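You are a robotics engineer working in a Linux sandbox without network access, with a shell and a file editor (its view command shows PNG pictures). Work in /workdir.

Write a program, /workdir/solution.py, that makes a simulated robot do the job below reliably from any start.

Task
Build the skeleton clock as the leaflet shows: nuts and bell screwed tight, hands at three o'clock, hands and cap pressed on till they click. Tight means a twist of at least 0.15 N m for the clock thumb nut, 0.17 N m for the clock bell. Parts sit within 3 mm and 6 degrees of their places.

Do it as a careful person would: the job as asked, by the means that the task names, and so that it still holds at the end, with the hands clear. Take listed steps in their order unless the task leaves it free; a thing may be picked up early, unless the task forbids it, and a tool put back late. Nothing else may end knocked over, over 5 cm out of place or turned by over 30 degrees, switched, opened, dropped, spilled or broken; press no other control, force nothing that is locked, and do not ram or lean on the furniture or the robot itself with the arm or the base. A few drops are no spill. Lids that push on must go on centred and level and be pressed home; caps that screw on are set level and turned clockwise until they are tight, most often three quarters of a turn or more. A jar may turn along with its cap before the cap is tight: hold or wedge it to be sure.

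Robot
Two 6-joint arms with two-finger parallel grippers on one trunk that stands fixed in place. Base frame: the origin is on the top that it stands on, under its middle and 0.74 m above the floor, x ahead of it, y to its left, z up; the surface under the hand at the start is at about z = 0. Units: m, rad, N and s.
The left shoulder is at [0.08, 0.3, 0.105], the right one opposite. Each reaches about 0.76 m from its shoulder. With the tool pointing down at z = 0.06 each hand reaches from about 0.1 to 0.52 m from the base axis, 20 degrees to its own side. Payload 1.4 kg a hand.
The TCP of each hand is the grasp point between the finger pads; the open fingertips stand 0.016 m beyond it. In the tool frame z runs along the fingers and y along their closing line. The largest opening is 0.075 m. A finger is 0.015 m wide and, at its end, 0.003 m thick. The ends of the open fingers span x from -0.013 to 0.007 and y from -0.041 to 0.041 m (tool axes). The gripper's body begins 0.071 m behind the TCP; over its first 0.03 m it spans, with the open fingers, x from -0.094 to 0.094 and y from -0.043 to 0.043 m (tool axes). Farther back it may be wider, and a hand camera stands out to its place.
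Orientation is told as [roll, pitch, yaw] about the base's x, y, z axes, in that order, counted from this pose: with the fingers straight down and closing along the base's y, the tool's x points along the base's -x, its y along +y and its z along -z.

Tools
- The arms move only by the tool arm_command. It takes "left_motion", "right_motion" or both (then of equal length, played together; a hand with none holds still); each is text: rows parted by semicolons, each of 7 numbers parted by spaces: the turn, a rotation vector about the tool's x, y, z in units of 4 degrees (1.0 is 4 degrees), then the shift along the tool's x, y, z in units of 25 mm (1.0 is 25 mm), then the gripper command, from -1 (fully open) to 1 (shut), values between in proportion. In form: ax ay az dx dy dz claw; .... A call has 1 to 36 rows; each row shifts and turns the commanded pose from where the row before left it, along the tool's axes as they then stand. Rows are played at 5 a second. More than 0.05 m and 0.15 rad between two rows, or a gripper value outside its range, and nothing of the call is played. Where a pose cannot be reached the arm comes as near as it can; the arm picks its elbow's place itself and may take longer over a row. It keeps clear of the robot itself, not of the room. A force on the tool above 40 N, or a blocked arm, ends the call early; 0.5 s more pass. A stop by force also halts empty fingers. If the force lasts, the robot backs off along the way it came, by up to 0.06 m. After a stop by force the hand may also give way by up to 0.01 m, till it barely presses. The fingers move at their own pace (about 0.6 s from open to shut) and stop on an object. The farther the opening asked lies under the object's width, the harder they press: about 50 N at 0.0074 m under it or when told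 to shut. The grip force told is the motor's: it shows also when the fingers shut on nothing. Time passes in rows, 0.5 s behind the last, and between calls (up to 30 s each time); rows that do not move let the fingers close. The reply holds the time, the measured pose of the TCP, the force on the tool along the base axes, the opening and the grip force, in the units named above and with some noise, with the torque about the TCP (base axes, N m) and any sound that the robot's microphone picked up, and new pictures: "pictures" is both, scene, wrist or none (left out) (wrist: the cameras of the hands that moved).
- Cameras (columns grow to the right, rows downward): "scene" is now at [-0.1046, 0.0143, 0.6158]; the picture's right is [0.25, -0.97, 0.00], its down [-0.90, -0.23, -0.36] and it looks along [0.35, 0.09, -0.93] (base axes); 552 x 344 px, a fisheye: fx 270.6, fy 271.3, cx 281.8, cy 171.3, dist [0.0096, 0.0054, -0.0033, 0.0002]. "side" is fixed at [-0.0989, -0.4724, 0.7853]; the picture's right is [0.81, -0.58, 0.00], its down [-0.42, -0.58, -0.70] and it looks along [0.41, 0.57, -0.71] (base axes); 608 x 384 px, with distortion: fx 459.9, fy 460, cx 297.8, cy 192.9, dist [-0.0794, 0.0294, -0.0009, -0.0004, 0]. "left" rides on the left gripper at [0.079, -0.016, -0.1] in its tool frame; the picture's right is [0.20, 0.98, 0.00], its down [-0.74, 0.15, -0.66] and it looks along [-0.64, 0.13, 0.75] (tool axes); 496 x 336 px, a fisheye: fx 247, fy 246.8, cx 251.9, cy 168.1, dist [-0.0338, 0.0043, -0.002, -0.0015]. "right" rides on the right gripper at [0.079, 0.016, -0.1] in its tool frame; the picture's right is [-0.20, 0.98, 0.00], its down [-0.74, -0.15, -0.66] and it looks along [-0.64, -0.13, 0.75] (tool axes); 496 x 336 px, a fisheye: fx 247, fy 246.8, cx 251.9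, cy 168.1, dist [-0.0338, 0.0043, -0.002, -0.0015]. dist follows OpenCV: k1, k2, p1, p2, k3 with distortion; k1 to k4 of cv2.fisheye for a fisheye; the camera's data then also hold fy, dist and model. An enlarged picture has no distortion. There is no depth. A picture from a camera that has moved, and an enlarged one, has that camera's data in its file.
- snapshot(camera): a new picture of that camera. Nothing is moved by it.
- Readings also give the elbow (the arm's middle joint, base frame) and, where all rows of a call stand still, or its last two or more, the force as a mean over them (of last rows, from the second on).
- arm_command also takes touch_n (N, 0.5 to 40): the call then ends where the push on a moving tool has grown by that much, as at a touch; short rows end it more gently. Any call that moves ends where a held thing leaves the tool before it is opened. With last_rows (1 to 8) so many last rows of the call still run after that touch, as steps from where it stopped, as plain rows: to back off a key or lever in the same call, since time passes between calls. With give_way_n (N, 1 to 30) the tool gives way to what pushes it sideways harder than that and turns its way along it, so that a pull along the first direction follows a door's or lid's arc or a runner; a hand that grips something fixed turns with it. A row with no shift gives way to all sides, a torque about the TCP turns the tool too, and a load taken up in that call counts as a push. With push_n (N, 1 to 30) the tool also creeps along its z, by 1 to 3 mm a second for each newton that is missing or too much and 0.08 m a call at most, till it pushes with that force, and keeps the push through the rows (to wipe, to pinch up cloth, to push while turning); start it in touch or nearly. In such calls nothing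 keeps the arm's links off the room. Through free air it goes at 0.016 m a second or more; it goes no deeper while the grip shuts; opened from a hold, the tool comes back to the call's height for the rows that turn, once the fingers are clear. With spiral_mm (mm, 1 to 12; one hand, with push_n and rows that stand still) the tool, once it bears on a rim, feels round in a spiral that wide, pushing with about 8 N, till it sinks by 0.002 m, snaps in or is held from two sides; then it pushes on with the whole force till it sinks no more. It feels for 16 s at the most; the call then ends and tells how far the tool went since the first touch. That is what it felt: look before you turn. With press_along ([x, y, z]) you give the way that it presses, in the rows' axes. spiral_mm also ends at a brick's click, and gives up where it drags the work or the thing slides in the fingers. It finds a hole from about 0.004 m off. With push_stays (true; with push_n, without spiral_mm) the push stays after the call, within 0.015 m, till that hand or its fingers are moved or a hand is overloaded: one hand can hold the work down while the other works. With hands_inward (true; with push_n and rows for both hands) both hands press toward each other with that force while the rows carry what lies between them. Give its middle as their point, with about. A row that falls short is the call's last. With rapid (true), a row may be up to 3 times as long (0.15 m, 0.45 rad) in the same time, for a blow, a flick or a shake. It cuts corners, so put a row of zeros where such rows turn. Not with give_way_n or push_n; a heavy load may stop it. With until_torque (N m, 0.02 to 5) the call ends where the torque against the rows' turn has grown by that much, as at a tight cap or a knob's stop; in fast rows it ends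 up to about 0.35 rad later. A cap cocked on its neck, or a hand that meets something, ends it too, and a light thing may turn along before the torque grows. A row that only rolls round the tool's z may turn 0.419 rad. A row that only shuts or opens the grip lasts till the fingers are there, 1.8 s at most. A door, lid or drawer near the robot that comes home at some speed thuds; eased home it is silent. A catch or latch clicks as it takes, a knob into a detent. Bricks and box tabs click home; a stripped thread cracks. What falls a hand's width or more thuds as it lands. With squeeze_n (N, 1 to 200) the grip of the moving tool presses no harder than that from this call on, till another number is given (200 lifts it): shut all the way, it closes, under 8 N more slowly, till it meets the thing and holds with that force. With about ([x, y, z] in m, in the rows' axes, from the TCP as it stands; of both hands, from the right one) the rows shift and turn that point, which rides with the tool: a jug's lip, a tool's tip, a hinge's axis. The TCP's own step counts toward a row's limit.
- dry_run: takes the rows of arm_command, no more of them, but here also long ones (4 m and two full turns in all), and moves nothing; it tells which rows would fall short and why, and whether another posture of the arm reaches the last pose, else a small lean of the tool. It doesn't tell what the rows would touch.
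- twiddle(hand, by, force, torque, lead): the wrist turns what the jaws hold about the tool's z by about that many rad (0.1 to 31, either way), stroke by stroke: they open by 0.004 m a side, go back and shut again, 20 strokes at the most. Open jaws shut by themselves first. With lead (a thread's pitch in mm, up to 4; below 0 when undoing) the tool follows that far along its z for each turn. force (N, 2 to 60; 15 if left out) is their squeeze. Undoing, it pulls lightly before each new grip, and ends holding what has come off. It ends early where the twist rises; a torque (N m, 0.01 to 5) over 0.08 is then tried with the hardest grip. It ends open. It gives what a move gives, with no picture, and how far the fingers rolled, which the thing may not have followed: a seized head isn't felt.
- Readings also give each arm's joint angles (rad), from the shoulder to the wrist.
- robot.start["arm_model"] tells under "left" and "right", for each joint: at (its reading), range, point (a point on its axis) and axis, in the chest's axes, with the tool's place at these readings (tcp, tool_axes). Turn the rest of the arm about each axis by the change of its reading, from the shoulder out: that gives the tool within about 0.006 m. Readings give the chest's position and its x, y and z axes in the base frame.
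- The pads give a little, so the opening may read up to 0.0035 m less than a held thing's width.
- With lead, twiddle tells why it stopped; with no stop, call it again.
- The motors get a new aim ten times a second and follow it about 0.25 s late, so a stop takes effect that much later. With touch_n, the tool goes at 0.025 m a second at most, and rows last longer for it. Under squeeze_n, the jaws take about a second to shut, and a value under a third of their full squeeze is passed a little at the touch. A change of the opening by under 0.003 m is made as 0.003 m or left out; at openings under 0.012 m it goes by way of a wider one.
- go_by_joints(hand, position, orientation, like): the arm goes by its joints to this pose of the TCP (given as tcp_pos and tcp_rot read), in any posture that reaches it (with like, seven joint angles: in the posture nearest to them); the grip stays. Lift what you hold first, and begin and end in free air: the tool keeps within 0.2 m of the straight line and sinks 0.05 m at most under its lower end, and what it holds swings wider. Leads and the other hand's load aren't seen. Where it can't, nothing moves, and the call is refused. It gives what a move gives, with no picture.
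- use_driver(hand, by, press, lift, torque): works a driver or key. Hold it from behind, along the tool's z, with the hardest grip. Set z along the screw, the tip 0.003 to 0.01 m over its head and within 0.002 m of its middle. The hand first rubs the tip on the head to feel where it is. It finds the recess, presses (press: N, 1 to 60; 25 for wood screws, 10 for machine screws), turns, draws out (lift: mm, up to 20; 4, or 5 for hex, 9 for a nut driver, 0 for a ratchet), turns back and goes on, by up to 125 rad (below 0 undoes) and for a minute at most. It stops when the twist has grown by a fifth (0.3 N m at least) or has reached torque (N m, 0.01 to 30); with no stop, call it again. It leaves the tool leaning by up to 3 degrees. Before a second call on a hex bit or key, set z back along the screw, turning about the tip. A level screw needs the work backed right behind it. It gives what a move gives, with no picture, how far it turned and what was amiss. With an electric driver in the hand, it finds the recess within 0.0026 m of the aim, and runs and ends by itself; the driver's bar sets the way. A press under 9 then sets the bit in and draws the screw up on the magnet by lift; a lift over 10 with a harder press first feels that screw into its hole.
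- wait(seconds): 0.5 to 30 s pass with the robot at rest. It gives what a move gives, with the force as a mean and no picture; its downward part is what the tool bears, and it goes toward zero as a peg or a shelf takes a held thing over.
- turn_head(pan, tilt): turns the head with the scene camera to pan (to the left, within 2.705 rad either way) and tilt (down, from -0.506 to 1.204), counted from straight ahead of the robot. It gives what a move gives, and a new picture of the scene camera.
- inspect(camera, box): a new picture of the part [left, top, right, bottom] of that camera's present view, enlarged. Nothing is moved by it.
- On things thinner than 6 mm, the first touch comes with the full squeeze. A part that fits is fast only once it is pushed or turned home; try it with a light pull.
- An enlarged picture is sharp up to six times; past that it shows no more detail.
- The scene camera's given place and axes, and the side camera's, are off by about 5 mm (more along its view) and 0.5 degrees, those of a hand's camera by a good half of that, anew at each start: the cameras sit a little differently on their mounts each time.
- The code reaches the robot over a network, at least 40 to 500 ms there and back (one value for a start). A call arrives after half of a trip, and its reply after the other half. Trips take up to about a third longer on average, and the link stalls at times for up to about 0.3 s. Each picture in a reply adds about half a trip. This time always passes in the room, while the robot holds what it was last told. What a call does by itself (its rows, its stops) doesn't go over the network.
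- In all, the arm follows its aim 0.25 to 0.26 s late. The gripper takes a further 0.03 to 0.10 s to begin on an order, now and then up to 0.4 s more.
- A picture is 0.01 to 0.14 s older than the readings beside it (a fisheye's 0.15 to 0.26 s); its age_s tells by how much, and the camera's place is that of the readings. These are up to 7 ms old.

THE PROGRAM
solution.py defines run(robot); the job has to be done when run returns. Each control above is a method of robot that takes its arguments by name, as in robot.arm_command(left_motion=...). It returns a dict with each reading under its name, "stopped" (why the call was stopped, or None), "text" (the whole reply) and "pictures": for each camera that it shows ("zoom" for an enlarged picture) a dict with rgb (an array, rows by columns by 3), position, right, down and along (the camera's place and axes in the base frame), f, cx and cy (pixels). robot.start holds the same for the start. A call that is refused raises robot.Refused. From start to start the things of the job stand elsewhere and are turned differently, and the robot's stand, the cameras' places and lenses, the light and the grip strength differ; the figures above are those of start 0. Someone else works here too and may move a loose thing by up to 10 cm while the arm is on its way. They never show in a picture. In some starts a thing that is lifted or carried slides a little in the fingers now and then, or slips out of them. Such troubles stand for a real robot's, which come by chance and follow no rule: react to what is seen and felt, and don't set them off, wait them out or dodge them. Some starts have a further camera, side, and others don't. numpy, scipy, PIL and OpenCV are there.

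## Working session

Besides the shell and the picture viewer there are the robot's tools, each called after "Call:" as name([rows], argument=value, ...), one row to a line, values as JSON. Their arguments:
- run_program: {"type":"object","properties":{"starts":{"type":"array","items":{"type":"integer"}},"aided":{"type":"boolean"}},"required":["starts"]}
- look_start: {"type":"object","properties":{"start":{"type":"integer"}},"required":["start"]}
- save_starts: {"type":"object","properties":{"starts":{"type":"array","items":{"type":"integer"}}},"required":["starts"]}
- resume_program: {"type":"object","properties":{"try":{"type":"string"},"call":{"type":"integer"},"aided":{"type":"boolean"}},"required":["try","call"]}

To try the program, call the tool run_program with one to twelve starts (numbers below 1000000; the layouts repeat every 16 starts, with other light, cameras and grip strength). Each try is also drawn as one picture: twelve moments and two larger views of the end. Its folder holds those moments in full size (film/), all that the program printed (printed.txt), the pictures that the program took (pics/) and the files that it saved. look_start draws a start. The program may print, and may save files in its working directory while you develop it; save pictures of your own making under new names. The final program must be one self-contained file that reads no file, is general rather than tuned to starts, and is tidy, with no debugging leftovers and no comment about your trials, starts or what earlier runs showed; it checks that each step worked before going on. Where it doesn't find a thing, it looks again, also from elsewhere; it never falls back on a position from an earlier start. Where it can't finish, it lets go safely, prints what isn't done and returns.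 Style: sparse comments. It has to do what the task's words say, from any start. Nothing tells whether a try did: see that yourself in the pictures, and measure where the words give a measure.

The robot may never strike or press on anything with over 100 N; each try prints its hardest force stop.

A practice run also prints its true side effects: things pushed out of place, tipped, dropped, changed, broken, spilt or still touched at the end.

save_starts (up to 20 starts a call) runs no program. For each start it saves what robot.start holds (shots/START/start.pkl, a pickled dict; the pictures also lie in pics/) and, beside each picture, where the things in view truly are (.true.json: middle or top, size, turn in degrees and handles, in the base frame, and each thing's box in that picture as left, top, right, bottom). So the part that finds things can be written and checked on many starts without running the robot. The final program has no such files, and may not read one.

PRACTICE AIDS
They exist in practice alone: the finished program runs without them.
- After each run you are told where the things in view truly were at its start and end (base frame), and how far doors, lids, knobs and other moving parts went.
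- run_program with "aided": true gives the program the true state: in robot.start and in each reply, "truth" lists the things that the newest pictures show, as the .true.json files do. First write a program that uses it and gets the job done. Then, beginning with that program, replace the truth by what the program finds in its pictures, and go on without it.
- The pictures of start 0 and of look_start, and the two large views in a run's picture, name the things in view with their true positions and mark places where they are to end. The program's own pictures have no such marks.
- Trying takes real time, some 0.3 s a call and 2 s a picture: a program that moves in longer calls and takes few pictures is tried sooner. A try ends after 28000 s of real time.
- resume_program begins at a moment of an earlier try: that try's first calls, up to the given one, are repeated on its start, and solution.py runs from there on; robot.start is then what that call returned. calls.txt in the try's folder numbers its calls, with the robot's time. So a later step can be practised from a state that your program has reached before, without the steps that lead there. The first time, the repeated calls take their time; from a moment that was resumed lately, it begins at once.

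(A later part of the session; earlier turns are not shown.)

```bash
cd /workdir; cat src/f_bench.py
```

```text
# ---------------------------------------------------------------- the bench

SHEET = np.array([(.56 * z, y, z) for z in range(0, 270, 12) for y in range(-216, 217, 12)], float)
KITS = Shape().block(-122, 18, 440, 470, 0, 20).block(-110, 30, 470, 640, 0, 80)
KITS.block(-105, -15, -500, -420, 0, 45).block(-130, 0, -590, -510, 0, 130)


def neighbours():
    """The other kits on the bench and their leaflets, as they stand round the clock's base."""
    sheets = [carry(M, SHEET) for M in (at(5, -669), at(365, -600, 0, np.pi), at(235, 795))]
    return np.vstack([KITS.skin(), *sheets]) - DECK * UP


class Bench:
    """What is known to stand on the bench, and moves that keep clear of it."""

    def __init__(self, robot):
        self.robot = robot
        self.left, self.right = Arm(robot, 'left'), Arm(robot, 'right')
        self.clock, self.base, self.leaflet = base_shape(), None, None
        self.things, self.fixed, self.ghosts, self.kits, self.cramped = [], [], [], neighbours(), 0

    def idle(self, arm):
        """The other arm, and where it waits while this one works."""
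        other, bearing = (self.right, .1) if arm is self.left else (self.left, .9)
        return other, other.posture(bearing, 190, 165)

    def cloud(self, arm, but=None, now=False):
        """Points on everything that the arm's hand must not touch, with the other arm as it is now or parked."""
        other, parked = self.idle(arm)
        body = Shape().rod(48, 0, 50).rod(105, 130, 450, *(other.tool if now else parked)[:2, 3])
        body.rod(40, 0, 60, *arm.points[0, :2]).rod(45, 0, 140, *other.points[0, :2])
        things = [carry(thing.place, thing.part.skin) for thing in self.things if thing is not but and thing.sure]
        kits = carry(self.base, self.kits)
        if but is not None and self.cramped:
            kits = kits[norm(kits - but.middle, axis=1) > but.part.radius + 30 * self.cramped]
        return np.vstack([body.skin(), carry(self.leaflet, SHEET), carry(self.base, self.clock.skin()), kits, *things])

    @staticmethod
    def room(tool, gap, cloud, load=None):
        """How far the hand, and a load given as points in tool axes, keep from the cloud and the top."""
        gripper = Gripper(gap)
        near = carry(inv(tool), cloud)
        near = near[(abs(near - (0, 0, -100)) < (130, 130, 180)).all(1)]
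        room = min(gripper.distance(near).min(initial=50), gripper.lowest(tool))
        return room if load is None else min(room, cKDTree(load).query(near, distance_upper_bound=50)[0].min(initial=50))

    def go(self, arm, goal, load=None, but=None, then=()):
        """Takes the hand to goal by the first way that has room enough; then are poses that have to follow."""
        cloud, ways = self.cloud(arm, but, True), []
        hang = 0 if load is None else max(carry(goal, UP * TIP)[2] - carry(goal, load)[:, 2].min(), 0)
        onward = [arm.solve(M)[0] for M in then]
        for rise, drop, tuck in ((75, 75, None), (75, 130, None), (130, 75, None), (130, 130, None), (135, 135, 300), (130, 75, 280), (75, 130, 280),
                                 (150, 150, 200), (75, 75, 260), (130, 0, 240), (0, 130, 240), (0, 0, None)):
            legs = arm.route(goal, rise + hang, drop + hang, tuck)
            path = [arm.q, *sum(legs, [])]
            rooms = [min(self.room(arm.true_chain(q)[0], arm.gap, cloud, load), arm.elbow_room(q, cloud) + 10) for q in path]
            steps = np.arange(len(rooms))
            want = np.minimum(np.minimum(rooms[0] + 2 * steps, rooms[-1] + 2 * steps[::-1]) - 3, 15)
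            lack = (want - rooms).max()
            if lack <= 0 and arm.allows(path + onward):
                break
            if 0 < lack < 12:
                ways.append((lack, legs, path))
        else:
            legs = next((legs for _, legs, path in sorted(ways, key=lambda way: way[0]) if arm.allows(path + onward)), None)
            if legs is None:
                raise Trouble('there is no clear way')
        stopped = arm.follow(*legs, fine=False)
        if stopped:
            print('   STOP', (rise, drop, tuck), round(lack, 1), 'q', arm.q.round(2), 'elbow', arm.elbow_room(arm.q).round(), 'tip', carry(arm.tool, TIP * UP).round(), 'goal', arm.solve(goal)[0].round(2), 'least', round(min(map(arm.elbow_room, path))), [arm.reply[arm.side + '_elbow']])  #DBG
            raise Trouble(stopped)

    def goes(self, *args, **options):
        try:
            self.go(*args, **options)
        except Trouble as trouble:
            print('   no go:', trouble)  #DBG
            return False
        return True

    def use(self, arm):
        """Parks the other arm."""
        other, parked = self.idle(arm)
        if apart(other.tool, parked) > 30:
            self.go(other, parked)

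    def viewpoints(self, arm, point):
        """Poses from which point is seen from well above and clear of the fingers, each from another side."""
        cloud = self.cloud(arm)
        for turn in (0, .8, -.8, 1.5, -1.5):
            for aside, (height, lean) in product((0, .45, -.45), ((140, .1), (140, .25), (130, .45), (105, -.05), (75, -.35))):
                tool = tool_at((0, 0, height), arm.bearing(point) + turn, lean)
                camera = tool @ arm.eye
                ray = camera[:3, :3] @ (aside, -.36, 1)
                goal = at(*(point - camera[:3, 3] - ray * (point[2] - camera[2, 3]) / ray[2])[:2]) @ tool
                if arm.radius(goal[:3, 3]) > 160 and self.room(goal, arm.gap, cloud) > 20 and arm.ease(cloud, goal) > .2:
                    yield goal
                    break

    def view(self, arm, point, radius, skip=0):
        self.use(arm)
        for goal in islice(self.viewpoints(arm, point), skip, None):
            if self.goes(arm, goal):
                return arm.look(point, radius)
        return None

    def overlook(self):
        """Finds the base, the leaflet and the front plate with the head's camera."""
        lens = self.robot.turn_head(pan=.2, tilt=.85)['pictures']['scene']

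        def find(shape, middle, span, z, radius, step, turn):
            shot = enlarge(self.robot, 'scene', lens, carry(inv(shot_pose(lens)), middle), radius)
            picture = Picture(shot, shot_pose(shot))
            stances = [at(0, 0, z, yaw) for yaw in np.arange(-turn, turn + .01, .07)]
            places = best_places(picture, shape, stances, grid(middle, span, step), step, 4, 2.5 * step)
            fits = [Fit(shape, M, [picture], (10, 10, 3, .003, .003, .05), step) for _, M in places]
            return max(fits, key=lambda fit: fit.score)

        base = find(self.clock, (320, 150, 25), (90, 170), DECK, 260, 5, .42)
        leaflet = find(leaflet_shape(), carry(base.pose, (250, 0, 100)), (70, 160), 0, 330, 8, .14)
        plate = find(PLATE.shape, carry(base.pose, (90, -180, 0)), (100, 100), 12, 220, 5, .42)
        self.base, self.leaflet = level(base.pose, DECK), level(leaflet.pose, 0)
        self.things.append(Thing(PLATE, level(plate.pose, 12), plate.score))
        return base.score, leaflet.score, plate.score

    def calibrate(self, arm, shape, place):
        """Learns the arm's errors from views of a big level thing; gives that thing's place."""
        self.use(arm)
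        arm.see_fingers()
        sights, cloud = [], self.cloud(arm)
        for x, y, turn, lean in ((0, 0, 0, .1), (0, 0, 1.1, 0), (-10, 20, -1.6, 0), (30, 0, -.8, .45), (-40, 0, .6, -.25),
                                 (-10, 40, -.9, -.1), (50, 10, .7, .3), (0, -40, 1.5, .1), (-30, -20, -.3, .3)):
            heading = arm.bearing(place[:3, 3])
            goal = tool_at(carry(at(*place[:2, 3], 140, heading), (x, y, 0)), heading + turn, lean)
            goal = arm.true_chain(arm.solve(goal, stiff=15., margin=.08)[0])[0]
            if self.room(goal, arm.gap, cloud) < 18 or arm.ease(cloud, goal) < 0 or not self.goes(arm, goal):
                continue
            if arm.fingertips[0] < .87:
                arm.see_fingers()
            picture = arm.look(carry(place, (10, 0, 0)), 135)
            starts = [place]
            if len(sights) < 3:
                spots = grid(place[:2, 3], 45, 3)
                stances = [at(0, 0, place[2, 3] + z, yaw_of(place) + a) for a in (-.06, 0, .06) for z in (-10, 0, 10)]
                starts += [M for _, M in best_places(picture, shape, stances, spots, 3, 3)]
            loose = (15, 15, 15, .08, .08, .08)
            fit = max((Fit(shape, M, [picture], loose, 5) for M in starts), key=lambda fit: fit.score)
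            fit = Fit(shape, fit.pose, [picture], loose, 1)
            if fit.score > .5:
                sights.append((arm.q, inv(picture.camera) @ fit.pose))
                place = arm.adjust(sights, place)
        if len(sights) < 4:
            raise Trouble(f'the {arm.side} camera does not make out the kit')
        return place

    def cells(self, arm):
        """The spots round the base that are this arm's to search, ring by ring."""
        spots = []
        for ring, radius in enumerate(range(125, 680, 103)):
            for bearing in np.linspace(-2.2, 2.2, int(4.4 * radius / 115) + 2)[::(-1) ** ring]:
                spot = carry(at(*arm.points[0, :2], 15, bearing), (radius, 0, 0))
                u, v, _ = carry(inv(self.base), spot)
                behind, aside, _ = carry(inv(self.leaflet), spot)
                taken = abs(v) < 40 and -40 < u < 130 or behind > 20 and abs(aside) < 190 or v < -430 or v > 440 and -90 < u < 20
                if arm is self.nearer(spot) and not taken and np.hypot(u, v) < 500 and -30 < spot[0] < 700 and norm(spot[:2]) > 50:
                    spots.append(spot)
        return spots

    def nearer(self, point):
        return min(self.left, self.right, key=lambda arm: arm.radius(point))

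    def floors(self, points):
        """Which points are over the open bench, clear of the leaflets and the other kits, and which over the clock."""
        u, v, _ = carry(inv(self.base), points).T
        behind, aside, up = carry(inv(self.leaflet), points).T
        zones = [(-88, -81, 165, 81), (-130, 435, 25, 900), (-900, 560, 900, 900), (-110, -900, -5, -420),
                 (-900, -900, 900, -470), (220, -900, 900, -390)]
        inside = [(a < u) & (u < c) & (b < v) & (v < d) for a, b, c, d in zones]
        return ~np.any(inside, 0) & ((behind < .56 * up - 4) | (abs(aside) > 225)) & (points[:, 0] > -70), inside[0]

    def tiles(self, spots, skip=0):
        """Pictures of the spots, each of which is 15 mm over the floor that it is meant for."""
        for spot in spots:
            picture = self.view(self.nearer(spot), spot, 110, skip)
            if picture:
                yield spot, picture

    def notice(self, tiles, parts, tipped):
        """Adds what the tiles show of these parts to the known things."""
        for part, (spot, picture) in product(parts, tiles):
            spots = disc(spot, 90, 2.5) + (spot[2] - 15) * UP
            for thing in sightings(picture, part, spots[self.floors(spots + 10 * UP)[int(spot[2] > 20)]], 2.5, tipped):
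                if not any(map(thing.resembles, self.ghosts)):
                    self.things.append(thing)
        self.things = [thing for thing in sift(self.fixed + self.things) if thing not in self.fixed]

    def loose(self, part, sure=True):
        return sorted((thing for thing in self.things if thing.part is part and thing.sure == sure), key=lambda thing: -thing.score)

    def forget(self, thing):
        self.things = [other for other in self.things if other is not thing]

    def examine(self, thing):
        """Looks at a doubtful thing from several sides; gives it as it truly lies, if it is there."""
        part, arm = thing.part, self.nearer(thing.middle)
        self.use(arm)
        goals = (goal for goal in self.viewpoints(arm, thing.middle) if self.goes(arm, goal))
        pictures = [arm.look(thing.middle, part.reach + 30) for _ in islice(goals, 3)]
        spots = disc(thing.middle, 20, 1.5) + max(thing.heights.min() - 4, 0) * UP
        guesses = [seen for picture, tipped in product(pictures[:2], (False, True))
                   for seen in sightings(picture, part, spots, 1.5, tipped)[:3]]
        seen = agreed(part, [thing] + guesses, pictures) if pictures else None
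        for picture in pictures:  #DBG
            dbg('examine', picture, part, type('F', (), dict(pose=seen.place, score=seen.score, count=0)), thing.place)  #DBG
        self.forget(thing)
        if not seen or seen.score < .56 or any(map(seen.resembles, self.fixed + self.loose(part))):
            self.ghosts.append(thing)
            return None
        if part is DIAL:
            seen.place = twelve_ahead(pictures[0], seen.place)
        self.things = sift(self.things + [seen])
        return seen

    def confirm(self, part, least):
        """Examines the likeliest doubtful sightings of a part till one holds good."""
        return any(self.examine(thing) for thing in self.loose(part, False)[:3] if thing.score > least and thing in self.things)

    def search(self, part, spots, skip=0):
        """Looks at the spots till one more such part is surely seen."""
        for tile, tipped in ((tile, tipped) for tile in self.tiles(spots, skip) for tipped in (False, True)):
            self.notice([tile], [part], tipped)
            if self.confirm(part, .62):
                return True
        return self.confirm(part, .48)

    def seek(self, part, middle):
        """Looks round a spot, on the bench and on the clock, for a part that has moved or fallen."""
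        spots = [(middle[0] + r * np.cos(way), middle[1] + r * np.sin(way), 15) for r, n in ((0, 1), (85, 5)) for way in circle(n)]
        if apart(at(*middle), self.base @ at(40, 0)) < 200:
            tops = (25, 45, 72)[:1 + (len(self.fixed) > 1) + (len(self.fixed) > 9)]
            spots[1:1] = [carry(level(self.base, top), (u, 0, 15)) for top, u in product(tops, (-15, 95))]
        self.ghosts = []
        return self.search(part, np.array(spots))

    def survey(self):
        """Calibrates both arms and looks over the whole bench."""
        self.overlook()
        plate, before = self.things[0], self.base
        self.base = self.calibrate(self.left, self.clock, before)
        self.leaflet, plate.place = (self.base @ inv(before) @ M for M in (self.leaflet, plate.place))
        pictures = list(filter(None, (self.view(self.left, carry(self.leaflet, (15, y, 25)), 130) for y in (190, -190))))
        fit = max((Fit(leaflet_shape(), self.leaflet, pictures, (12, 12, 1, .01, .02, .04), 4, start=self.leaflet @ at(*spot))
                   for spot in grid((0, 0), 10, 10)), key=lambda fit: fit.score)
        if fit.score > .6:
            self.leaflet = level(fit.pose, 0)
        picture = self.view(self.left, plate.middle, 140)
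        if picture:
            plate.place = level(Fit(PLATE.shape, plate.place, [picture], (10, 10, 3, .01, .01, .05), 5).pose)
        tiles = []
        for arm in self.left, self.right:
            if arm is self.right:
                self.calibrate(arm, PLATE.shape, plate.place)
            seen = list(self.tiles(self.cells(arm)))
            arm.grey = np.median([picture.grey for _, picture in seen], 0)
            for _, picture in seen:
                picture.grey = arm.grey
            tiles += seen
        self.notice(tiles, LOOSE, False)
        for thing in self.things:
            thing.sure |= thing.score > .7 and tilt_of(thing.place) < .06
        for tipped, part in product((False, True), LOOSE):
            if tipped and len(self.loose(part)) < part.count:
                self.notice(tiles, [part], True)
            while len(self.loose(part)) < part.count and self.confirm(part, .5):
                pass
        self.things = [thing for thing in self.things if thing.sure]
```

```bash
cd /workdir; cat src/g_hands.py
```

```text
# ---------------------------------------------------------------- picking and placing

LEANS = (.1, .25, -.05, .4, -.2, .55, -.35, .7, -.48, -.6, .85, -.8, -.95, 1.)
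WAYS = circle(24)


def backed(tool, by):
    return tool @ at(0, 0, -by)


def turned_like(M, other):
    """M, turned about its own z to be nearest to the other."""
    R = M[:3, :3].T @ other[:3, :3]
    return M @ at(0, 0, 0, np.arctan2(R[1, 0] - R[0, 1], R[0, 0] + R[1, 1]))


def clearance(tool, thing):
    """How far the tool has to draw back for its fingertips to be higher than the thing."""
    return max(thing.heights.max() - Gripper(0).lowest_finger(tool), 0) / max(-tool[2, 2], .5)


class Grip:
    """A way to hold a part by a waist; grasp is the TCP's pose in the part's axes."""

    def __init__(self, part, waist, grasp, worth=1.):
        self.part, self.waist, self.grasp, self.worth, self.merit = part, waist, grasp, worth, None

    def restings(self, spot, liking):
        """The best ways to leave the part on a spot, as (worth, goals); the more upright it ends there, the better."""
        part, yaw = self.part, heading_of(self.grasp)
        x, _, z = (at(0, 0, 0, -yaw) @ self.grasp)[:3, 2]
        rests, leans = part.topples(yaw), wrap(np.arctan2(x, -z) - TILTS)
        worths = np.exp(-1.2 * abs(rests) - .8 * abs(wrap(TILTS - rests))) * (1 - .2 * abs(leans - .1))
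        worths *= (abs(leans) < 1) & (rests == np.roll(rests, 1)) & (rests == np.roll(rests, -1))

        def goals(tilt):
            M = part.standing(pose(turn=(0, tilt, 0)) @ at(0, 0, -part.height / 2, -yaw))
            drop = max(1 - Gripper(self.waist.width + 8).lowest_finger(M @ self.grasp), 0)
            for way in WAYS:
                goal = at(*spot[:2], drop, way) @ M
                yield goal, liking(goal) * np.exp(-drop / 8)

        return [(self.worth * worths[i], self, partial(goals, TILTS[i])) for i in np.argsort(-worths)[:5] if worths[i]]

    def seatings(self, seat):
        """The same for its seat, on which a round part may be turned any way."""
        turns = [0] if self.part.keyed else WAYS - heading_of(self.grasp)
        worth = self.worth * (1 - (lean_of(self.grasp) / .66) ** 2)
        return [(worth, self, lambda: ((seat @ at(0, 0, 0, turn), 1) for turn in turns))]


def grips(thing, waists):
    """All ways in which the fingers fit round these waists of a thing and keep over what it lies on."""
    part, found, bottom = thing.part, [], thing.heights.min()
    first = np.arctan2(thing.place[2, 1], thing.place[2, 0]) if np.sin(tilt_of(thing.place)) > .05 else 0
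    floor = max(bottom - 4, .5) if part is PLATE else bottom + 1.5
    for (rank, waist), yaw in product(enumerate(waists), (np.pi / 2, -np.pi / 2) if part is PLATE else first + WAYS):
        x, y, z = (thing.place @ at(0, 0, 0, yaw))[2, :3]
        for lean in LEANS if abs(y) < .3 else ():
            tool = thing.place @ waist.grasp(yaw, lean + np.arctan2(-x, z))
            lift = max(floor - Gripper(waist.width + 12).lowest_finger(tool), 0)
            grasp = inv(thing.place) @ raised(tool, lift)
            own = carry(inv(grasp), part.points)
            if lift < 5 and all(Gripper(waist.width + by).finger_distance(own).min() > .9 for by in (3, 12)):
                found.append(Grip(part, waist, grasp, .8 ** rank * (1 - .2 * abs(lean - .1) - .5 * abs(y) - .04 * lift)))
    return found


class Handler(Bench):
    """Finds, picks up and sets down parts. While a part is held, hold is its pose in tool axes."""
    holder = held = hold = width = None
    barred = ()

    def find(self, part):
        """The nearest loose part of that kind; if none is known, the bench is searched again."""
        for skip, arm in product((0, 1, 2), (self.left, self.right)):
            if self.loose(part) or self.confirm(part, .5):
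                break
            print(f'Searching for the {part.name}.')
            self.ghosts = []
            self.search(part, self.cells(arm), skip)
        if not self.loose(part):
            raise Lost(f'the {part.name} is not to be found')
        return min(self.loose(part), key=lambda thing: self.left.radius(thing.middle) + 500 * (thing.score < .65))

    def locate(self, arm, thing, span):
        """Looks closely at a thing and corrects its place; tells whether it is there."""
        part, before = thing.part, thing.place
        picture = arm.look(thing.middle, part.reach + span + 6)
        loose = part.doubt(span, 4, .08)
        fits = [Fit(part.shape, before, [picture], loose, 2)]
        if span > 5 or fits[0].score < .6:
            stances = [at(0, 0, z) @ at(*-before[:2, 3]) @ before for z in range(-9, 10, 3)]
            for _, M in best_places(picture, part.rough, stances, grid(before[:2, 3], max(span, 8), 1.5), 1.5, 5, 4):
                fits.append(Fit(part.shape, M, [picture], loose, 1.5))
        fit = max(fits, key=lambda fit: rating(picture, part, fit) * min(fit.count / 60, 1) - .002 * (fit.pose - before)[2, 3] ** 2)
        if tilt_of(fit.pose) < .05:
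            fit = Fit(part.shape, level(fit.pose), [picture], part.doubt(2, 3, .004), .7)
        dbg('locate', picture, part, fit, before)  #DBG
        if max(rating(picture, part, fit), fit.score - .1) < (.36 if norm((fit.pose - before)[:3, 3]) < 3.5 else .5):
            return False
        place = twelve_ahead(picture, fit.pose) if part is DIAL else fit.pose
        thing.place, thing.eye = place if part.keyed else turned_like(place, before), picture.camera[:3, 3]
        self.things = [other for other in self.things if other is thing or other.part is PLATE
                       or norm(other.middle - thing.middle) > min(part.radius, 12) + min(other.part.radius, 12) - 4]
        return True

    def merit(self, arm, tool, start, gap, cloud):
        """How good it is to come straight from start to tool: 1 at best, not above 0 if it can't be done."""
        heading = wrap(heading_of(tool) - arm.bearing(tool[:3, 3]))
        if -tool[2, 2] < .45 or Gripper(gap).lowest(tool) < 4 or abs(heading) > 2.3:
            return -1.
        ease = arm.ease(cloud, tool, start)
        room = min(self.room(M, gap, cloud) for M in (start, (start + tool) / 2, tool)) if ease > 0 else 0
        return -1. if room < 1 else min(ease, room / 5) * (1 - .04 * abs(heading))

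    def plan(self, arm, thing, options, rise):
        """The best (merit, grip, goal) among the options for taking the thing to a goal from rise above it."""
        cloud, known, best = self.cloud(arm, thing), {}, (0., None, None)
        for worth, grip, goals in sorted(options, key=lambda option: -option[0]):
            if best[0] > .85 * worth:
                break
            if grip.merit is None:
                tool = thing.place @ grip.grasp
                barred = any(apart(bar, tool) < 25 and norm(turn_of(inv(bar) @ tool)) < .4 for bar in self.barred)
                grip.merit = 0 if barred else self.merit(arm, tool, backed(tool, clearance(tool, thing) + 12), grip.waist.width + 12, cloud)
            for goal, liking in goals() if grip.merit > .05 and worth * grip.merit > best[0] else ():
                tool = goal @ grip.grasp
                key = grip.waist, *np.round(tool[:3] * (12, 12, 12, .25)).ravel()
                if key not in known:
                    known[key] = self.merit(arm, tool, raised(tool, rise), grip.waist.width + 7, cloud)
                merit = worth * liking * (min(grip.merit, known[key]) + .1 * (grip.merit + known[key])) / 1.2
                if known[key] > .05 and merit > best[0]:
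                    best = merit, grip, goal
        return best

    def pick(self, arm, thing, grip):
        """Takes the thing up; if it is not as planned, notes what was seen and gives up."""
        part, planned, grasp, width = thing.part, thing.place, grip.grasp, grip.waist.width
        clear = clearance(planned @ grasp, thing)
        print('pick', arm.side, part.name, thing.middle.round(), 'tilt %.0f' % np.degrees(tilt_of(planned)), 'waist', part.waists.index(grip.waist), 'lean %.2f' % -np.arcsin((planned @ grasp)[2, 0]), 'merit %.2f' % grip.merit)  #DBG
        self.use(arm)
        arm.open(min(width + 13, 75))
        self.barred += planned @ grasp,
        self.go(arm, backed(planned @ grasp, clear + 22), then=[planned @ grasp], but=thing)
        for span, back in (20, clear + 6), (4, clear + 3):
            if not self.locate(arm, thing, span):
                self.forget(thing)
                self.seek(part, thing.middle)
                raise Trouble(f'the {part.name} is not where it was')
            if norm(turn_of(inv(planned) @ thing.place)) > .15 or apart(planned, thing.place) > 15:
                self.examine(thing)
                raise Trouble(f'the {part.name} lies otherwise than it seemed')
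            arm.settle(backed(thing.place @ grasp, back), 1.)
        if arm.feel(thing.place @ grasp) > 2.5:
            st(arm, 'blocked')  #DBG
            arm.move(backed(arm.tool, clear + 10), pace=15)
            raise Trouble(f'something is in the way by the {part.name}')
        self.locate(arm, thing, 2)
        arm.settle(thing.place @ grasp, 1.5, 1)
        arm.shut()
        st(arm, 'shut')  #DBG
        if not -4 < arm.gap - width < 1.5:
            self.release(arm, width + 13, clear + 10)
            self.examine(thing)
            raise Trouble(f'the fingers missed the {part.name}')
        self.forget(thing)
        self.holder, self.held, self.hold, self.width = arm, part, inv(arm.tool) @ thing.place, width
        self.hold[1, 3] -= carry(self.hold, UP * grip.waist.height)[1]
        self.barred, self.cramped = (), 0
        arm.follow(arm.column(arm.tool, arm.q, carry(arm.tool, TIP * UP)[2] + 30)[1:], pace=12)
        self.check_hold(arm, part)

    def check_hold(self, arm, part, picture=None):
        """Measures how the part sits in the fingers."""
        if arm.gap < self.width - 5:
            raise Trouble(f'the {part.name} has slipped from the fingers')
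        guess = arm.tool @ self.hold
        picture = picture or arm.look(carry(guess, UP * part.height / 2), part.reach + 10)
        fit = Fit(part.shape, guess, [picture], part.doubt(1.5, 1.5, .02), 1.5)
        if fit.score < .6:
            pivot = arm.tool @ at(0, 0, TIP - 4)
            starts = [pivot @ pose((x, 0, z), (0, turn, 0)) @ inv(pivot) @ guess
                      for x, z, turn in product((-3, 0, 3), (-3, 0, 3, 6), (-.3, -.15, 0, .15, .3))]
            other = best_of(Fit(part.shape, M, [picture], part.doubt(2, 2, .08), 1.5) for M in starts)
            fit = other if other.score > fit.score + .08 else fit
        dbg('hold', picture, part, fit, guess)  #DBG
        if fit.score > .4:
            ray, back = fit.pose[:3, 3] - picture.camera[:3, 3], (guess - fit.pose)[:3, 3]
            blur = (.02 + .25 * norm(ray) / picture.f) * norm(ray) / part.reach
            slide = .5 + norm(np.cross(back, ray)) / norm(ray)
            self.hold = inv(arm.tool) @ at(*ray * (back @ ray) / (ray @ ray) * blur ** 2 / (blur ** 2 + slide ** 2)) @ fit.pose

    def release(self, arm, gap, back):
        arm.relax()
        arm.open(min(gap, 75))
        self.holder = self.hold = None
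        arm.follow([arm.solve(backed(arm.tool, by), arm.q, stiff=60.)[0] for by in np.linspace(0, back, 5)[1:]], pace=12)

    def let_go(self, arm, margin):
        thing = Thing(self.held, arm.tool @ self.hold)
        self.release(arm, self.width + 8, clearance(arm.tool, thing) + margin)
        return thing

    def recover(self):
        """After a failed try: stands a part that is still held on the bench, or looks for one that fell."""
        arm, part = self.holder, self.held
        if arm and arm.gap < self.width - 5:
            middle = carry(arm.tool @ self.hold, UP * part.height / 2)
            arm.open(60)
            self.holder = self.hold = None
            self.seek(part, middle)
        elif arm:
            self.set_down(arm, part, islice(self.free_spots(arm, Thing(part, arm.tool @ self.hold)), 8))
        elif self.left.claw > .5:
            self.left.open(self.left.gap + 13)

    def bring(self, arm, part, goal, rise):
        """Carries the held part to rise above goal."""
        self.go(arm, raised(goal, rise) @ inv(self.hold), carry(self.hold, part.skin), then=[goal @ inv(self.hold)])
        self.check_hold(arm, part)

    def set_down(self, arm, part, spots, liking=lambda goal: 1.):
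        """Leaves the held part, as upright as it can, on the first of the spots that will do; gives it as it then lies."""
        grip = Grip(part, Waist(self.width, 0), inv(self.hold))
        grip.merit = 1.
        for spot in spots:
            merit, _, goal = self.plan(arm, None, grip.restings(spot, liking), 15)
            if merit:
                break
        else:
            raise Trouble(f'there is no room to put the {part.name} down')
        print('put', goal[:3, 3].round(), 'tilt %.0f' % np.degrees(tilt_of(goal)), 'lean %.2f' % -np.arcsin((goal @ grip.grasp)[2, 0]), 'merit %.2f' % merit)  #DBG
        upright = -self.hold[2, 2] > .6 and tilt_of(goal) < .05 and self.width == part.waist.width
        self.bring(arm, part, goal, 14)
        arm.feel(raised(goal, -4) @ inv(self.hold), 5)
        st(arm, 'set down')  #DBG
        thing = self.let_go(arm, 20)
        self.things.append(thing)
        if not (upright and self.locate(arm, thing, 8) or self.examine(thing)):
            self.seek(part, thing.middle)

    def free_spots(self, arm, thing):
        """Bare places on the bench that the arm and the left one reach, nearest to their liking first."""
        spots = grid((250, 150), (150, 400), 15)
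        room = cKDTree(self.cloud(arm, thing)[:, :2]).query(spots[:, :2])[0] - max(thing.part.reach, 22)
        left, own = (np.array([some.radius(spot) for spot in spots]) for some in (self.left, arm))
        cost = np.maximum(abs(left - 290), abs(own - 290)) + .1 * norm(spots - self.base[:3, 3], axis=1) - 2 * np.minimum(room, 30)
        u, v, _ = carry(inv(self.base), spots).T
        cost[(abs(u - 40) < 140) & (abs(v - 245) < 160) | (abs(u - 85) < 115) & (abs(v + 170) < 70)] = np.inf
        cost[(room < 8) | (np.maximum(left, own) > 430) | (np.minimum(left, own) < 170)] = np.inf
        while np.isfinite(cost.min()):
            spot = spots[cost.argmin()]
            cost[norm(spots - spot, axis=1) < 25] = np.inf
            yield spot

    def is_bare(self, arm, spot, thing):
        """Whether a look shows nothing on the spot, but maybe the thing itself."""
        radius = max(thing.part.reach + 8, 28)
        if norm((thing.middle - spot)[:2]) < radius + thing.part.reach + 15 and thing.heights.min() < 5:
            return True
        picture = self.view(arm, spot, radius + 25)
        if not picture:
            return False
        points = disc(spot, radius, 2)
        points = points[picture.inside(points) & ~Gripper(arm.gap + 4).hides(carry(inv(arm.tool), points), arm.eye[:3, 3])]
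        r, g, b = (picture.colours(points) / picture.grey).T
        light = r + g + b
        odd = (abs(r - b) > .09 * light) | (abs(np.log(light / np.median(light))) > .55)
        print('   bare', spot, len(points), odd.mean().round(3))  #DBG
        return len(points) > radius ** 2 / 3 and odd.mean() < .01

    def stage(self, thing, seat):
        """Moves the thing to a bare spot, and there turns it nearer to how the left hand can take it to its seat."""
        part = thing.part

        def liking(goal):
            bearing = self.left.bearing(goal[:3, 3])
            if np.sin(tilt_of(goal)) > .3:
                return .8 - .2 * np.cos(np.arctan2(goal[1, 2], goal[0, 2]) - bearing)
            return .65 + .35 * np.cos(yaw_of(inv(seat) @ goal) - bearing + self.left.bearing(seat[:3, 3])) if part.keyed else 1.

        for arm in sorted((self.left, self.right), key=lambda arm: arm.radius(thing.middle)):
            ways = grips(thing, part.waists)
            for spot in islice(self.free_spots(arm, thing), 8):
                merit, grip, _ = self.plan(arm, thing, [option for way in ways for option in way.restings(spot, liking)], 15)
                if merit and self.is_bare(arm, spot, thing):
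                    self.pick(arm, thing, grip)
                    return self.set_down(arm, part, [spot], liking)
                ways = [way for way in ways if way.merit is None or way.merit > .05]
        self.barred, self.cramped = (), self.cramped + 1
        self.examine(thing)
        raise Trouble(f'there is no way to take the {part.name}')
```

```bash
cd /workdir; cat src/h_build.py; cat sol_main.py xrun.py dbg.py
```

```text
# ---------------------------------------------------------------- building

TIGHT = {NUT: .15, BELL: .17}
TRAVEL = {NUT: 6, BELL: 3, HOUR: 1, MINUTE: 1, CAP: 1}


class Builder(Handler):
    """Puts the parts on the clock. Seats are poses in the base's axes; at rise above its seat, a part meets its pin."""
    drift = np.eye(4)

    def sight(self, arm, point, part, place):
        """A picture of the clock round a point on it, and the base's pose as it shows behind the part."""
        screens, doubt = [(part.shape, place)], (3, 3, 3, .015, .015, .02)
        picture = arm.look(carry(self.base, point), 90)
        fit = Fit(self.clock, self.base @ self.drift, [picture], doubt, 2, screens)
        if fit.score < .62:
            stances = [at(0, 0, self.base[2, 3] + up, yaw_of(self.base) + turn)
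                       for up, turn in product(range(-6, 7, 3), (-.09, -.045, 0, .045, .09))]
            starts = [M for _, M in best_places(picture, self.clock, stances, grid(self.base[:2, 3], 24, 2), 2, 4, 4)]
            fit = best_of([fit] + [Fit(self.clock, M, [picture], doubt, 2, screens) for M in [self.base] + starts])
        fit = Fit(self.clock, fit.pose, [picture], (1, 1, 1, .006, .006, .006), .7, screens)
        dbg('base', picture, None, fit, self.base, self.clock, screens)  #DBG
        if fit.score < .45:
            raise Trouble('the clock does not show where it was')
        if apart(fit.pose, self.base) > 4:
            self.base = level(fit.pose, self.base[2, 3])
        self.drift = inv(self.base) @ fit.pose
        return picture, fit.pose

    def gauge(self, arm, part, seat, rise):
        """The seat's pose as seen, and how far off it the held part is."""
        picture, base = self.sight(arm, carry(seat, UP * rise * .6), part, arm.tool @ self.hold)
        self.check_hold(arm, part, picture)
        miss = twist(inv(base @ seat) @ arm.tool @ self.hold)
        print('   miss', miss[:3].round(2), np.degrees(miss[3:]).round(2))  #DBG
        return base @ seat, miss

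    def line_up(self, arm, part, seat, rise, free):
        """Brings the held part to just over its pins, by sight; if not free, it is on one of them already."""
        for count in range(10):
            goal, miss = self.gauge(arm, part, seat, rise)
            steady = norm(miss[:2]) < .5 + .04 * count and (count or not free)
            if count == 9 or steady and miss[2] < rise + 4.5 and max(norm(miss[3:5]), abs(miss[5]) * part.keyed) < .012:
                return goal
            over = goal @ at(*miss[:2] * (.35 if count > 1 else 0), rise + (2 if count else 3)) @ inv(self.hold)
            arm.approach(over) if free else arm.move(over, pace=5)

    def enter(self, arm, part, seat, rise, free):
        """Gets the held part over the tip of its pin; after a miss, it tries a little nearer or farther."""
        for shift in 0, 0, .9, -.9, 1.6, -1.6:
            sightline = turned_like(np.eye(4), inv(self.base) @ arm.tool @ DOWN)[:3, 0]
            goal = self.line_up(arm, part, at(*shift * free * sightline) @ seat, rise, free)
            arm.feel(raised(goal, max(rise - 8, -1.5)) @ inv(self.hold), 6, 2)
            goal, miss = self.gauge(arm, part, seat, rise)
            st(arm, f'entered {rise - miss[2]:.1f}')  #DBG
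            if miss[2] < max(rise - 3.5, 1.8) and norm(miss[:2]) < 2:
                return goal
            arm.move(raised(arm.tool, rise + 5 - miss[2]), pace=8)
        raise Trouble(f'the {part.name} does not go onto its pin')

    def thread(self, arm, part, seat, rises):
        """Lowers the held part down its pins till it rests."""
        for rise, onward in zip(rises, (*rises[1:], -8)):
            goal = self.enter(arm, part, seat, rise, rise == rises[0])
            if rise > 8:
                left = arm.feel(raised(goal, onward + 7) @ inv(self.hold), 8, 2)
                st(arm, f'lowered {left:.1f}')  #DBG

    def seated(self, arm, part, seat, rise):
        """The part and its pose in the base's axes, if from some side it shows on its pin."""
        middle = UP * part.height / 2
        near = apart(arm.tool, self.base @ seat) < 25 and arm.tool[2, 2] < -.9
        goals, best = list(islice(self.viewpoints(arm, carry(self.base @ seat, middle)), 3)), (.5, None, None)
        for goal in [None] * int(near) + goals:
            if goal is not None and not self.goes(arm, goal):
                continue
            _, base = self.sight(arm, seat[:3, 3], part, self.base @ seat)
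            picture = arm.look(carry(base @ seat, middle), part.reach + 15, [(self.clock, base)])
            fit = Fit(part.shape, base @ seat, [picture], part.doubt(1, 2, .02), 1.5)
            if fit.score < .65:
                stances = [at(0, 0, up, turn) for up, turn in product(np.arange(0, rise, 2.5), circle(2 * part.turns if part.keyed else 1))]
                scores = [picture.scan(part.rough, base @ seat @ stance, np.zeros((1, 3)), 2)[0] for stance in stances]
                fit = best_of([fit] + [Fit(part.shape, base @ seat @ stances[i], [picture], part.doubt(1, 2, .04), 1.5)
                                       for i in np.argsort(scores)[-5:]])
            dbg('seated', picture, part, fit, base @ seat)  #DBG
            place = twelve_ahead(picture, fit.pose) if part is DIAL else fit.pose
            ray, off = place[:3, 3] - picture.camera[:3, 3], (base @ seat - place)[:2, 3]
            place = at(*ray * np.clip(ray[:2] @ off / (ray[:2] @ ray[:2] + .06 * ray @ ray), -.025, .025)) @ place
            if fit.score > best[0] and fit.count > 50 and apart(place, base @ seat) < 5:
                best = fit.score, Thing(part, place, eye=picture.camera[:3, 3]), inv(base) @ place
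            if best[0] > .65:
                break
        return best[1:]

    def sweep(self, arm, part, axis):
        """The widest range of headings, clockwise, through which the hand can turn a part on this upright axis."""
        cloud, best, run = self.cloud(arm), [], []
        for heading in arm.bearing(axis) + np.arange(1.8, -1.65, -.1):
            tool = at(*axis) @ part.waist.grasp(heading, .1)
            free = arm.ease(cloud, tool, raised(tool, 5)) > 0 and self.room(raised(tool, 2), part.waist.width + 13, cloud) > 0
            run = run + [heading] if free else []
            best = max(best, run, key=len)
        if len(best) < 4:
            raise Trouble(f'there is no room to turn the {part.name}')
        return best

    def screw(self, arm, thing):
        """Turns a part that rests on its thread, stroke by stroke; tells whether it got tight."""
        part, drags, stops = thing.part, [], 0
        headings = self.sweep(arm, part, thing.place[:3, 3])

        def grasp(heading, up):
            return at(*thing.place[:3, 3] + up * UP) @ part.waist.grasp(heading, .1)

        arm.open(part.waist.width + 13)
        self.go(arm, grasp(headings[0], part.height - part.waist.floor + 8))
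        for _ in range(100 * TRAVEL[part] // len(headings) + 4):
            if not self.locate(arm, thing, 3):
                raise Trouble(f'the {part.name} does not show on its thread')
            arm.settle(grasp(headings[0], 1), 1., 2)
            arm.shut(30 if part is NUT and not stops else 200)
            axis, start = thing.place[:3, 3], arm.tool
            stopped = arm.move(*(spun(start, axis, heading - headings[0]) for heading in headings[1:]), until_torque=.2)
            st(arm, f'turned z {thing.place[2, 3]:.1f}')  #DBG
            if stopped:
                stops += 1
                tight = self.tighten(arm, axis, np.median(drags or [.15]) + TIGHT[part] + .06)
                if tight or stops > 4:
                    self.release(arm, part.waist.width + 13, part.height - part.waist.floor + 35)
                    return tight
            else:
                drags.append(arm.torque[2])
            arm.open(part.waist.width + 13)
            now = int(np.argmin(abs(wrap(headings - heading_of(arm.tool)))))
            arm.move(*(grasp(heading, 3) for heading in headings[now::-1]), fine=False)
        return False

    @staticmethod
    def tighten(arm, axis, torque):
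        """Turns on in small steps till the wrist holds this torque at rest."""
        arm.shut()
        held = 0
        for _ in range(12):
            arm.move(spun(arm.tool, axis, -.03), pace=10)
            st(arm, f'tighten {torque:.2f}')  #DBG
            held = held + 1 if arm.torque[2] > torque else 0
            if held > 1:
                return True
        return False

    def press(self, arm, thing):
        """Pushes on the part's top with the fingertips, either side of the arbor; tells whether it clicked."""
        part, cloud = thing.part, self.cloud(arm)

        def over(up, turn, lean):
            top = carry(thing.place, UP * part.height)
            return tool_at(top + up * UP, arm.bearing(top) + turn, lean) @ at(-3, 0)

        way = max(product((0, .6, -.6), (.1, .25)), key=lambda way: arm.ease(cloud, over(0, *way), over(15, *way)) - way[1])
        arm.open(20)
        self.go(arm, over(14, *way))
        for up in 6, 3:
            if not self.locate(arm, thing, 3):
                raise Trouble(f'the {part.name} does not show on the arbor')
            arm.approach(over(up, *way))
        arm.open(3 if part is CAP else 7)
        arm.feel(over(-2, *way), 5)
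        for force in 10, 15, 20, 25, 30, None:
            if arm.clicked:
                break
            if force:
                arm.send([arm.row()] * 10, push_n=force, press_along=[float(k) for k in -arm.tool[2, :3]])
            else:
                arm.move(raised(arm.tool, -4), pace=1)
            st(arm, f'pressed {force} {arm.reply.get("heard")}')  #DBG
        arm.move(over(5, *way), pace=3, fine=False)
        self.release(arm, 24, 40)
        return arm.clicked

    def fetch(self, part, seat, rise, thing=None):
        """Gets such a part into the left hand, held so that it can go to the seat; gives the seat as it will be turned."""
        for _ in range(5):
            thing = thing or self.find(part)
            options = [option for grip in grips(thing, [part.waist]) for option in grip.seatings(self.base @ seat)]
            merit, grip, goal = self.plan(self.left, thing, options, rise + 12)
            print('plan', part.name, thing.middle.round(), round(thing.score, 2), 'tilt %.0f' % np.degrees(tilt_of(thing.place)), 'merit', round(merit, 2))  #DBG
            if merit > .2:
                self.pick(self.left, thing, grip)
                return inv(self.base) @ goal
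            self.stage(thing, self.base @ seat)
            thing = None
        raise Trouble(f'the {part.name} does not come within reach')

    def fit(self, part, seat, *rises):
        """Puts such a part on its seat and makes it fast; tells whether it was felt or heard to be fast."""
        arm, travel = self.left, TRAVEL.get(part, 0)
        rest, placed, fast, tries = raised(seat, travel), False, not travel, 0
        for _ in range(20):
            try:
                self.recover()
                thing, place = self.seated(arm, part, seat if fast else rest, rises[0]) if placed else (None, None)
                up = place[2, 3] - seat[2, 3] if thing else np.inf
                if thing and up < travel + 2 and tilt_of(place) < .07 and abs(yaw_of(inv(seat) @ place)) * part.keyed < .07:
                    if (fast or arm.clicked and part not in TIGHT) and up < 2 or tries > 2:
                        self.clock.add(part.shape, seat, edges=True)
                        self.fixed.append(Thing(part, self.base @ seat))
                        return tries < 3 or fast and up < 2
                    tries += 1
                    fast = self.screw(arm, thing) if part in TIGHT else self.press(arm, thing)
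                    continue
                if placed and not thing and self.seek(part, carry(self.base, seat[:3, 3])):
                    placed = any(apart(other.place, self.base @ seat) < 4 for other in self.loose(part))
                    if placed:
                        self.things = [other for other in self.things if apart(other.place, self.base @ seat) > 4]
                        continue
                turned = self.fetch(part, rest, rises[0], thing)
                placed, fast, arm.clicked = False, not travel, False
                self.bring(arm, part, self.base @ turned, rises[0] + 10)
                self.thread(arm, part, turned, rises)
                self.let_go(arm, 35)
                placed = True
            except Trouble as trouble:
                print(f'Trying again: {trouble}.')
        raise Lost(f'the {part.name} does not get into its place')

    def withdraw(self):
        """Lets go of whatever is held, on the bench if it can, and parks both arms."""
        for step in self.recover, lambda: self.use(self.right), lambda: self.use(self.left):
            try:
                step()
            except (Trouble, Lost) as trouble:
                print(f'While withdrawing: {trouble}.')


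def steps():
    """The leaflet's steps: the part, its seat, and how far above its resting place it meets pins."""
    train = [(part, at(x, y), top) for part, (x, y, top) in zip((BARREL, BRASS, COPPER, ESCAPE, ANCHOR), PINS.values())]
    frame = [(PILLAR, at(x, y), 57) for x, y in STUDS] + [(PLATE, at(0, 0, 44), 44, 13)]
    fixings = [(NUT, at(x, y, 47), 4) for x, y in STUDS] + [(BELL, at(130, 0, 20), 21)]
    face = [(DIAL, at(0, 0, 41), 41, 6), (HOUR, at(0, 0, 58, -np.pi / 2), 29), (MINUTE, at(0, 0, 68), 19), (CAP, at(0, 0, 78), 9)]
    return train + frame + fixings + face


def run(robot):
    builder, todo = Builder(robot), steps()
    try:
        builder.survey()
        while todo:
            if not builder.fit(*todo[0]):
                print(f'Not sure: the {todo[0][0].name} is in its place, but was not felt or heard to be fast.')
            del todo[0]
    except (Trouble, Lost) as trouble:
        print(f'Stopped: {trouble}. Not done: {", ".join(step[0].name for step in todo)}.')
    else:
        print('The clock is built.')
    builder.withdraw()
import sys; sys.path.insert(0,'/workdir')
import xrun,dbg,numpy as np
CK=None;FIRST=0;LAST=19
def main(S,R,b):
    try:
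        if not CK: b.survey();dbg.things(b);dbg.save(b,'00')
        for i,step in list(enumerate(S.steps()))[FIRST:LAST]:
            if not b.fit(*step): print('NOT FAST')
            dbg.save(b,'%02d'%(i+1))
        print('BUILT')
    finally: b.withdraw()
def run(robot): xrun.go(robot,main,CK)
"""dev-only: run an experiment function with output to out.txt"""
import dev,dbg,traceback,contextlib,numpy as np
def go(robot,fn,ck=None):
    S=dev.load();R=dbg.install(S,robot)
    with open('out.txt','w',1) as fh, contextlib.redirect_stdout(fh):
      try: fn(S,R,dbg.load('/workdir/runs/'+ck) if ck else S.Builder(R))
      except Exception: traceback.print_exc(file=fh)
      finally: dbg.finish()
def truth(R,name,near=None,cam='left'):
    r=R.snapshot(camera=cam);ts=[t for t in r.get('truth',[]) if name in str(t.get('name'))]
    if near is not None: ts=sorted(ts,key=lambda t:np.linalg.norm(1000*np.array(t['centre'][:2])-near[:2]))[:1]
    return [{k:v for k,v in t.items() if k not in('box','name','size','boxes')} for t in ts] or str(r.get('truth'))[:300]
"""dev-only helpers that the #DBG lines call"""
import dev,pickle,numpy as np,cv2,time,os,harness as H,traceback
class D: n=0;robot=None;quiet=False;log=[]
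def install(S,robot):
    D.robot=R=H.Rec(robot,False);H.patch(S)
    def tw(M): return S.twist(M)*[1,1,1,57.3,57.3,57.3]
    def f(v,k=1): return '['+' '.join('%.*f'%(k,x) for x in v)+']'
    def dbg(name,p,part,fit,guess,shape=None,screens=()):
        sh=shape or part.shape;fn='%04d_%s'%(R.n,name)
        print('  ',fn,part.name[:6] if part else '','%.2f/%d'%(fit.score,fit.count),f(tw(S.inv(guess)@fit.pose)),'tilt%.0f'%np.degrees(S.tilt_of(fit.pose)))
        cv2.imwrite(fn+'.jpg',dev.draw(p,[(sh,fit.pose,screens)])[...,::-1],[1,80])
        D.log.append(dict(n=R.n,name=name,part=part and part.name,pose=fit.pose,guess=guess,camera=p.camera,f=p.f,cx=p.middle[0],cy=p.middle[1],png=cv2.imencode('.png',p.shot['rgb'])[1],grey=p.grey,gap=getattr(p.screens[0][0],'half',0)*2 if p.screens else 0,tool=p.screens[0][1] if p.screens else None,score=fit.score))
    def st(A,tag=''): print('  ',R.n,tag,'tip',f(S.carry(A.tool,(0,0,16))),'lag',f(tw(S.inv(A.reading)@A.aim)[:3]),'F',f(A.force),'M',f(A.torque,2),'gap %.1f'%A.gap,(A.reply['stopped'] or '')[:40])
    S.dbg,S.st,S.tw,S.ff=dbg,st,tw,f
    return R
def save(b,name):
    S=dev.sys.modules['S'];parts=S.LOOSE+[S.PLATE]
    class P(pickle.Pickler):
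        def persistent_id(s,o):
            if o is D.robot: return 'robot'
            if isinstance(o,S.Part): return o.name
    with open(f'ck_{name}_{D.robot.n}.pkl','wb') as fh: P(fh).dump(b)
    print('== checkpoint',name,D.robot.n,'t=%.0f cpu=%.0f'%(b.left.reply['t'],time.process_time()),flush=True)
def load(path,robot=None):
    dev.sys.modules['S'].Finisher=dev.sys.modules['S'].Builder
    S=dev.sys.modules['S'];parts={p.name:p for p in S.LOOSE+[S.PLATE]}
    class U(pickle.Unpickler):
        def persistent_load(s,k): return D.robot if k=='robot' else parts[k]
    b=U(open(path,'rb')).load()
    if D.robot is not None: D.robot.n=int(path.split('_')[-1][:-4])
    return b
def things(b):
    S=dev.sys.modules['S']
    print(' '.join('%s%.2f(%d,%d%s)'%(t.part.name[:3],t.score,*t.middle[:2],',%d°'%np.degrees(S.tilt_of(t.place)) if S.tilt_of(t.place)>.07 else '') for t in sorted(b.things,key=lambda t:t.part.name) if t.score>.55))
def finish(): pickle.dump(D.log,open('fits.pkl','wb'))
```

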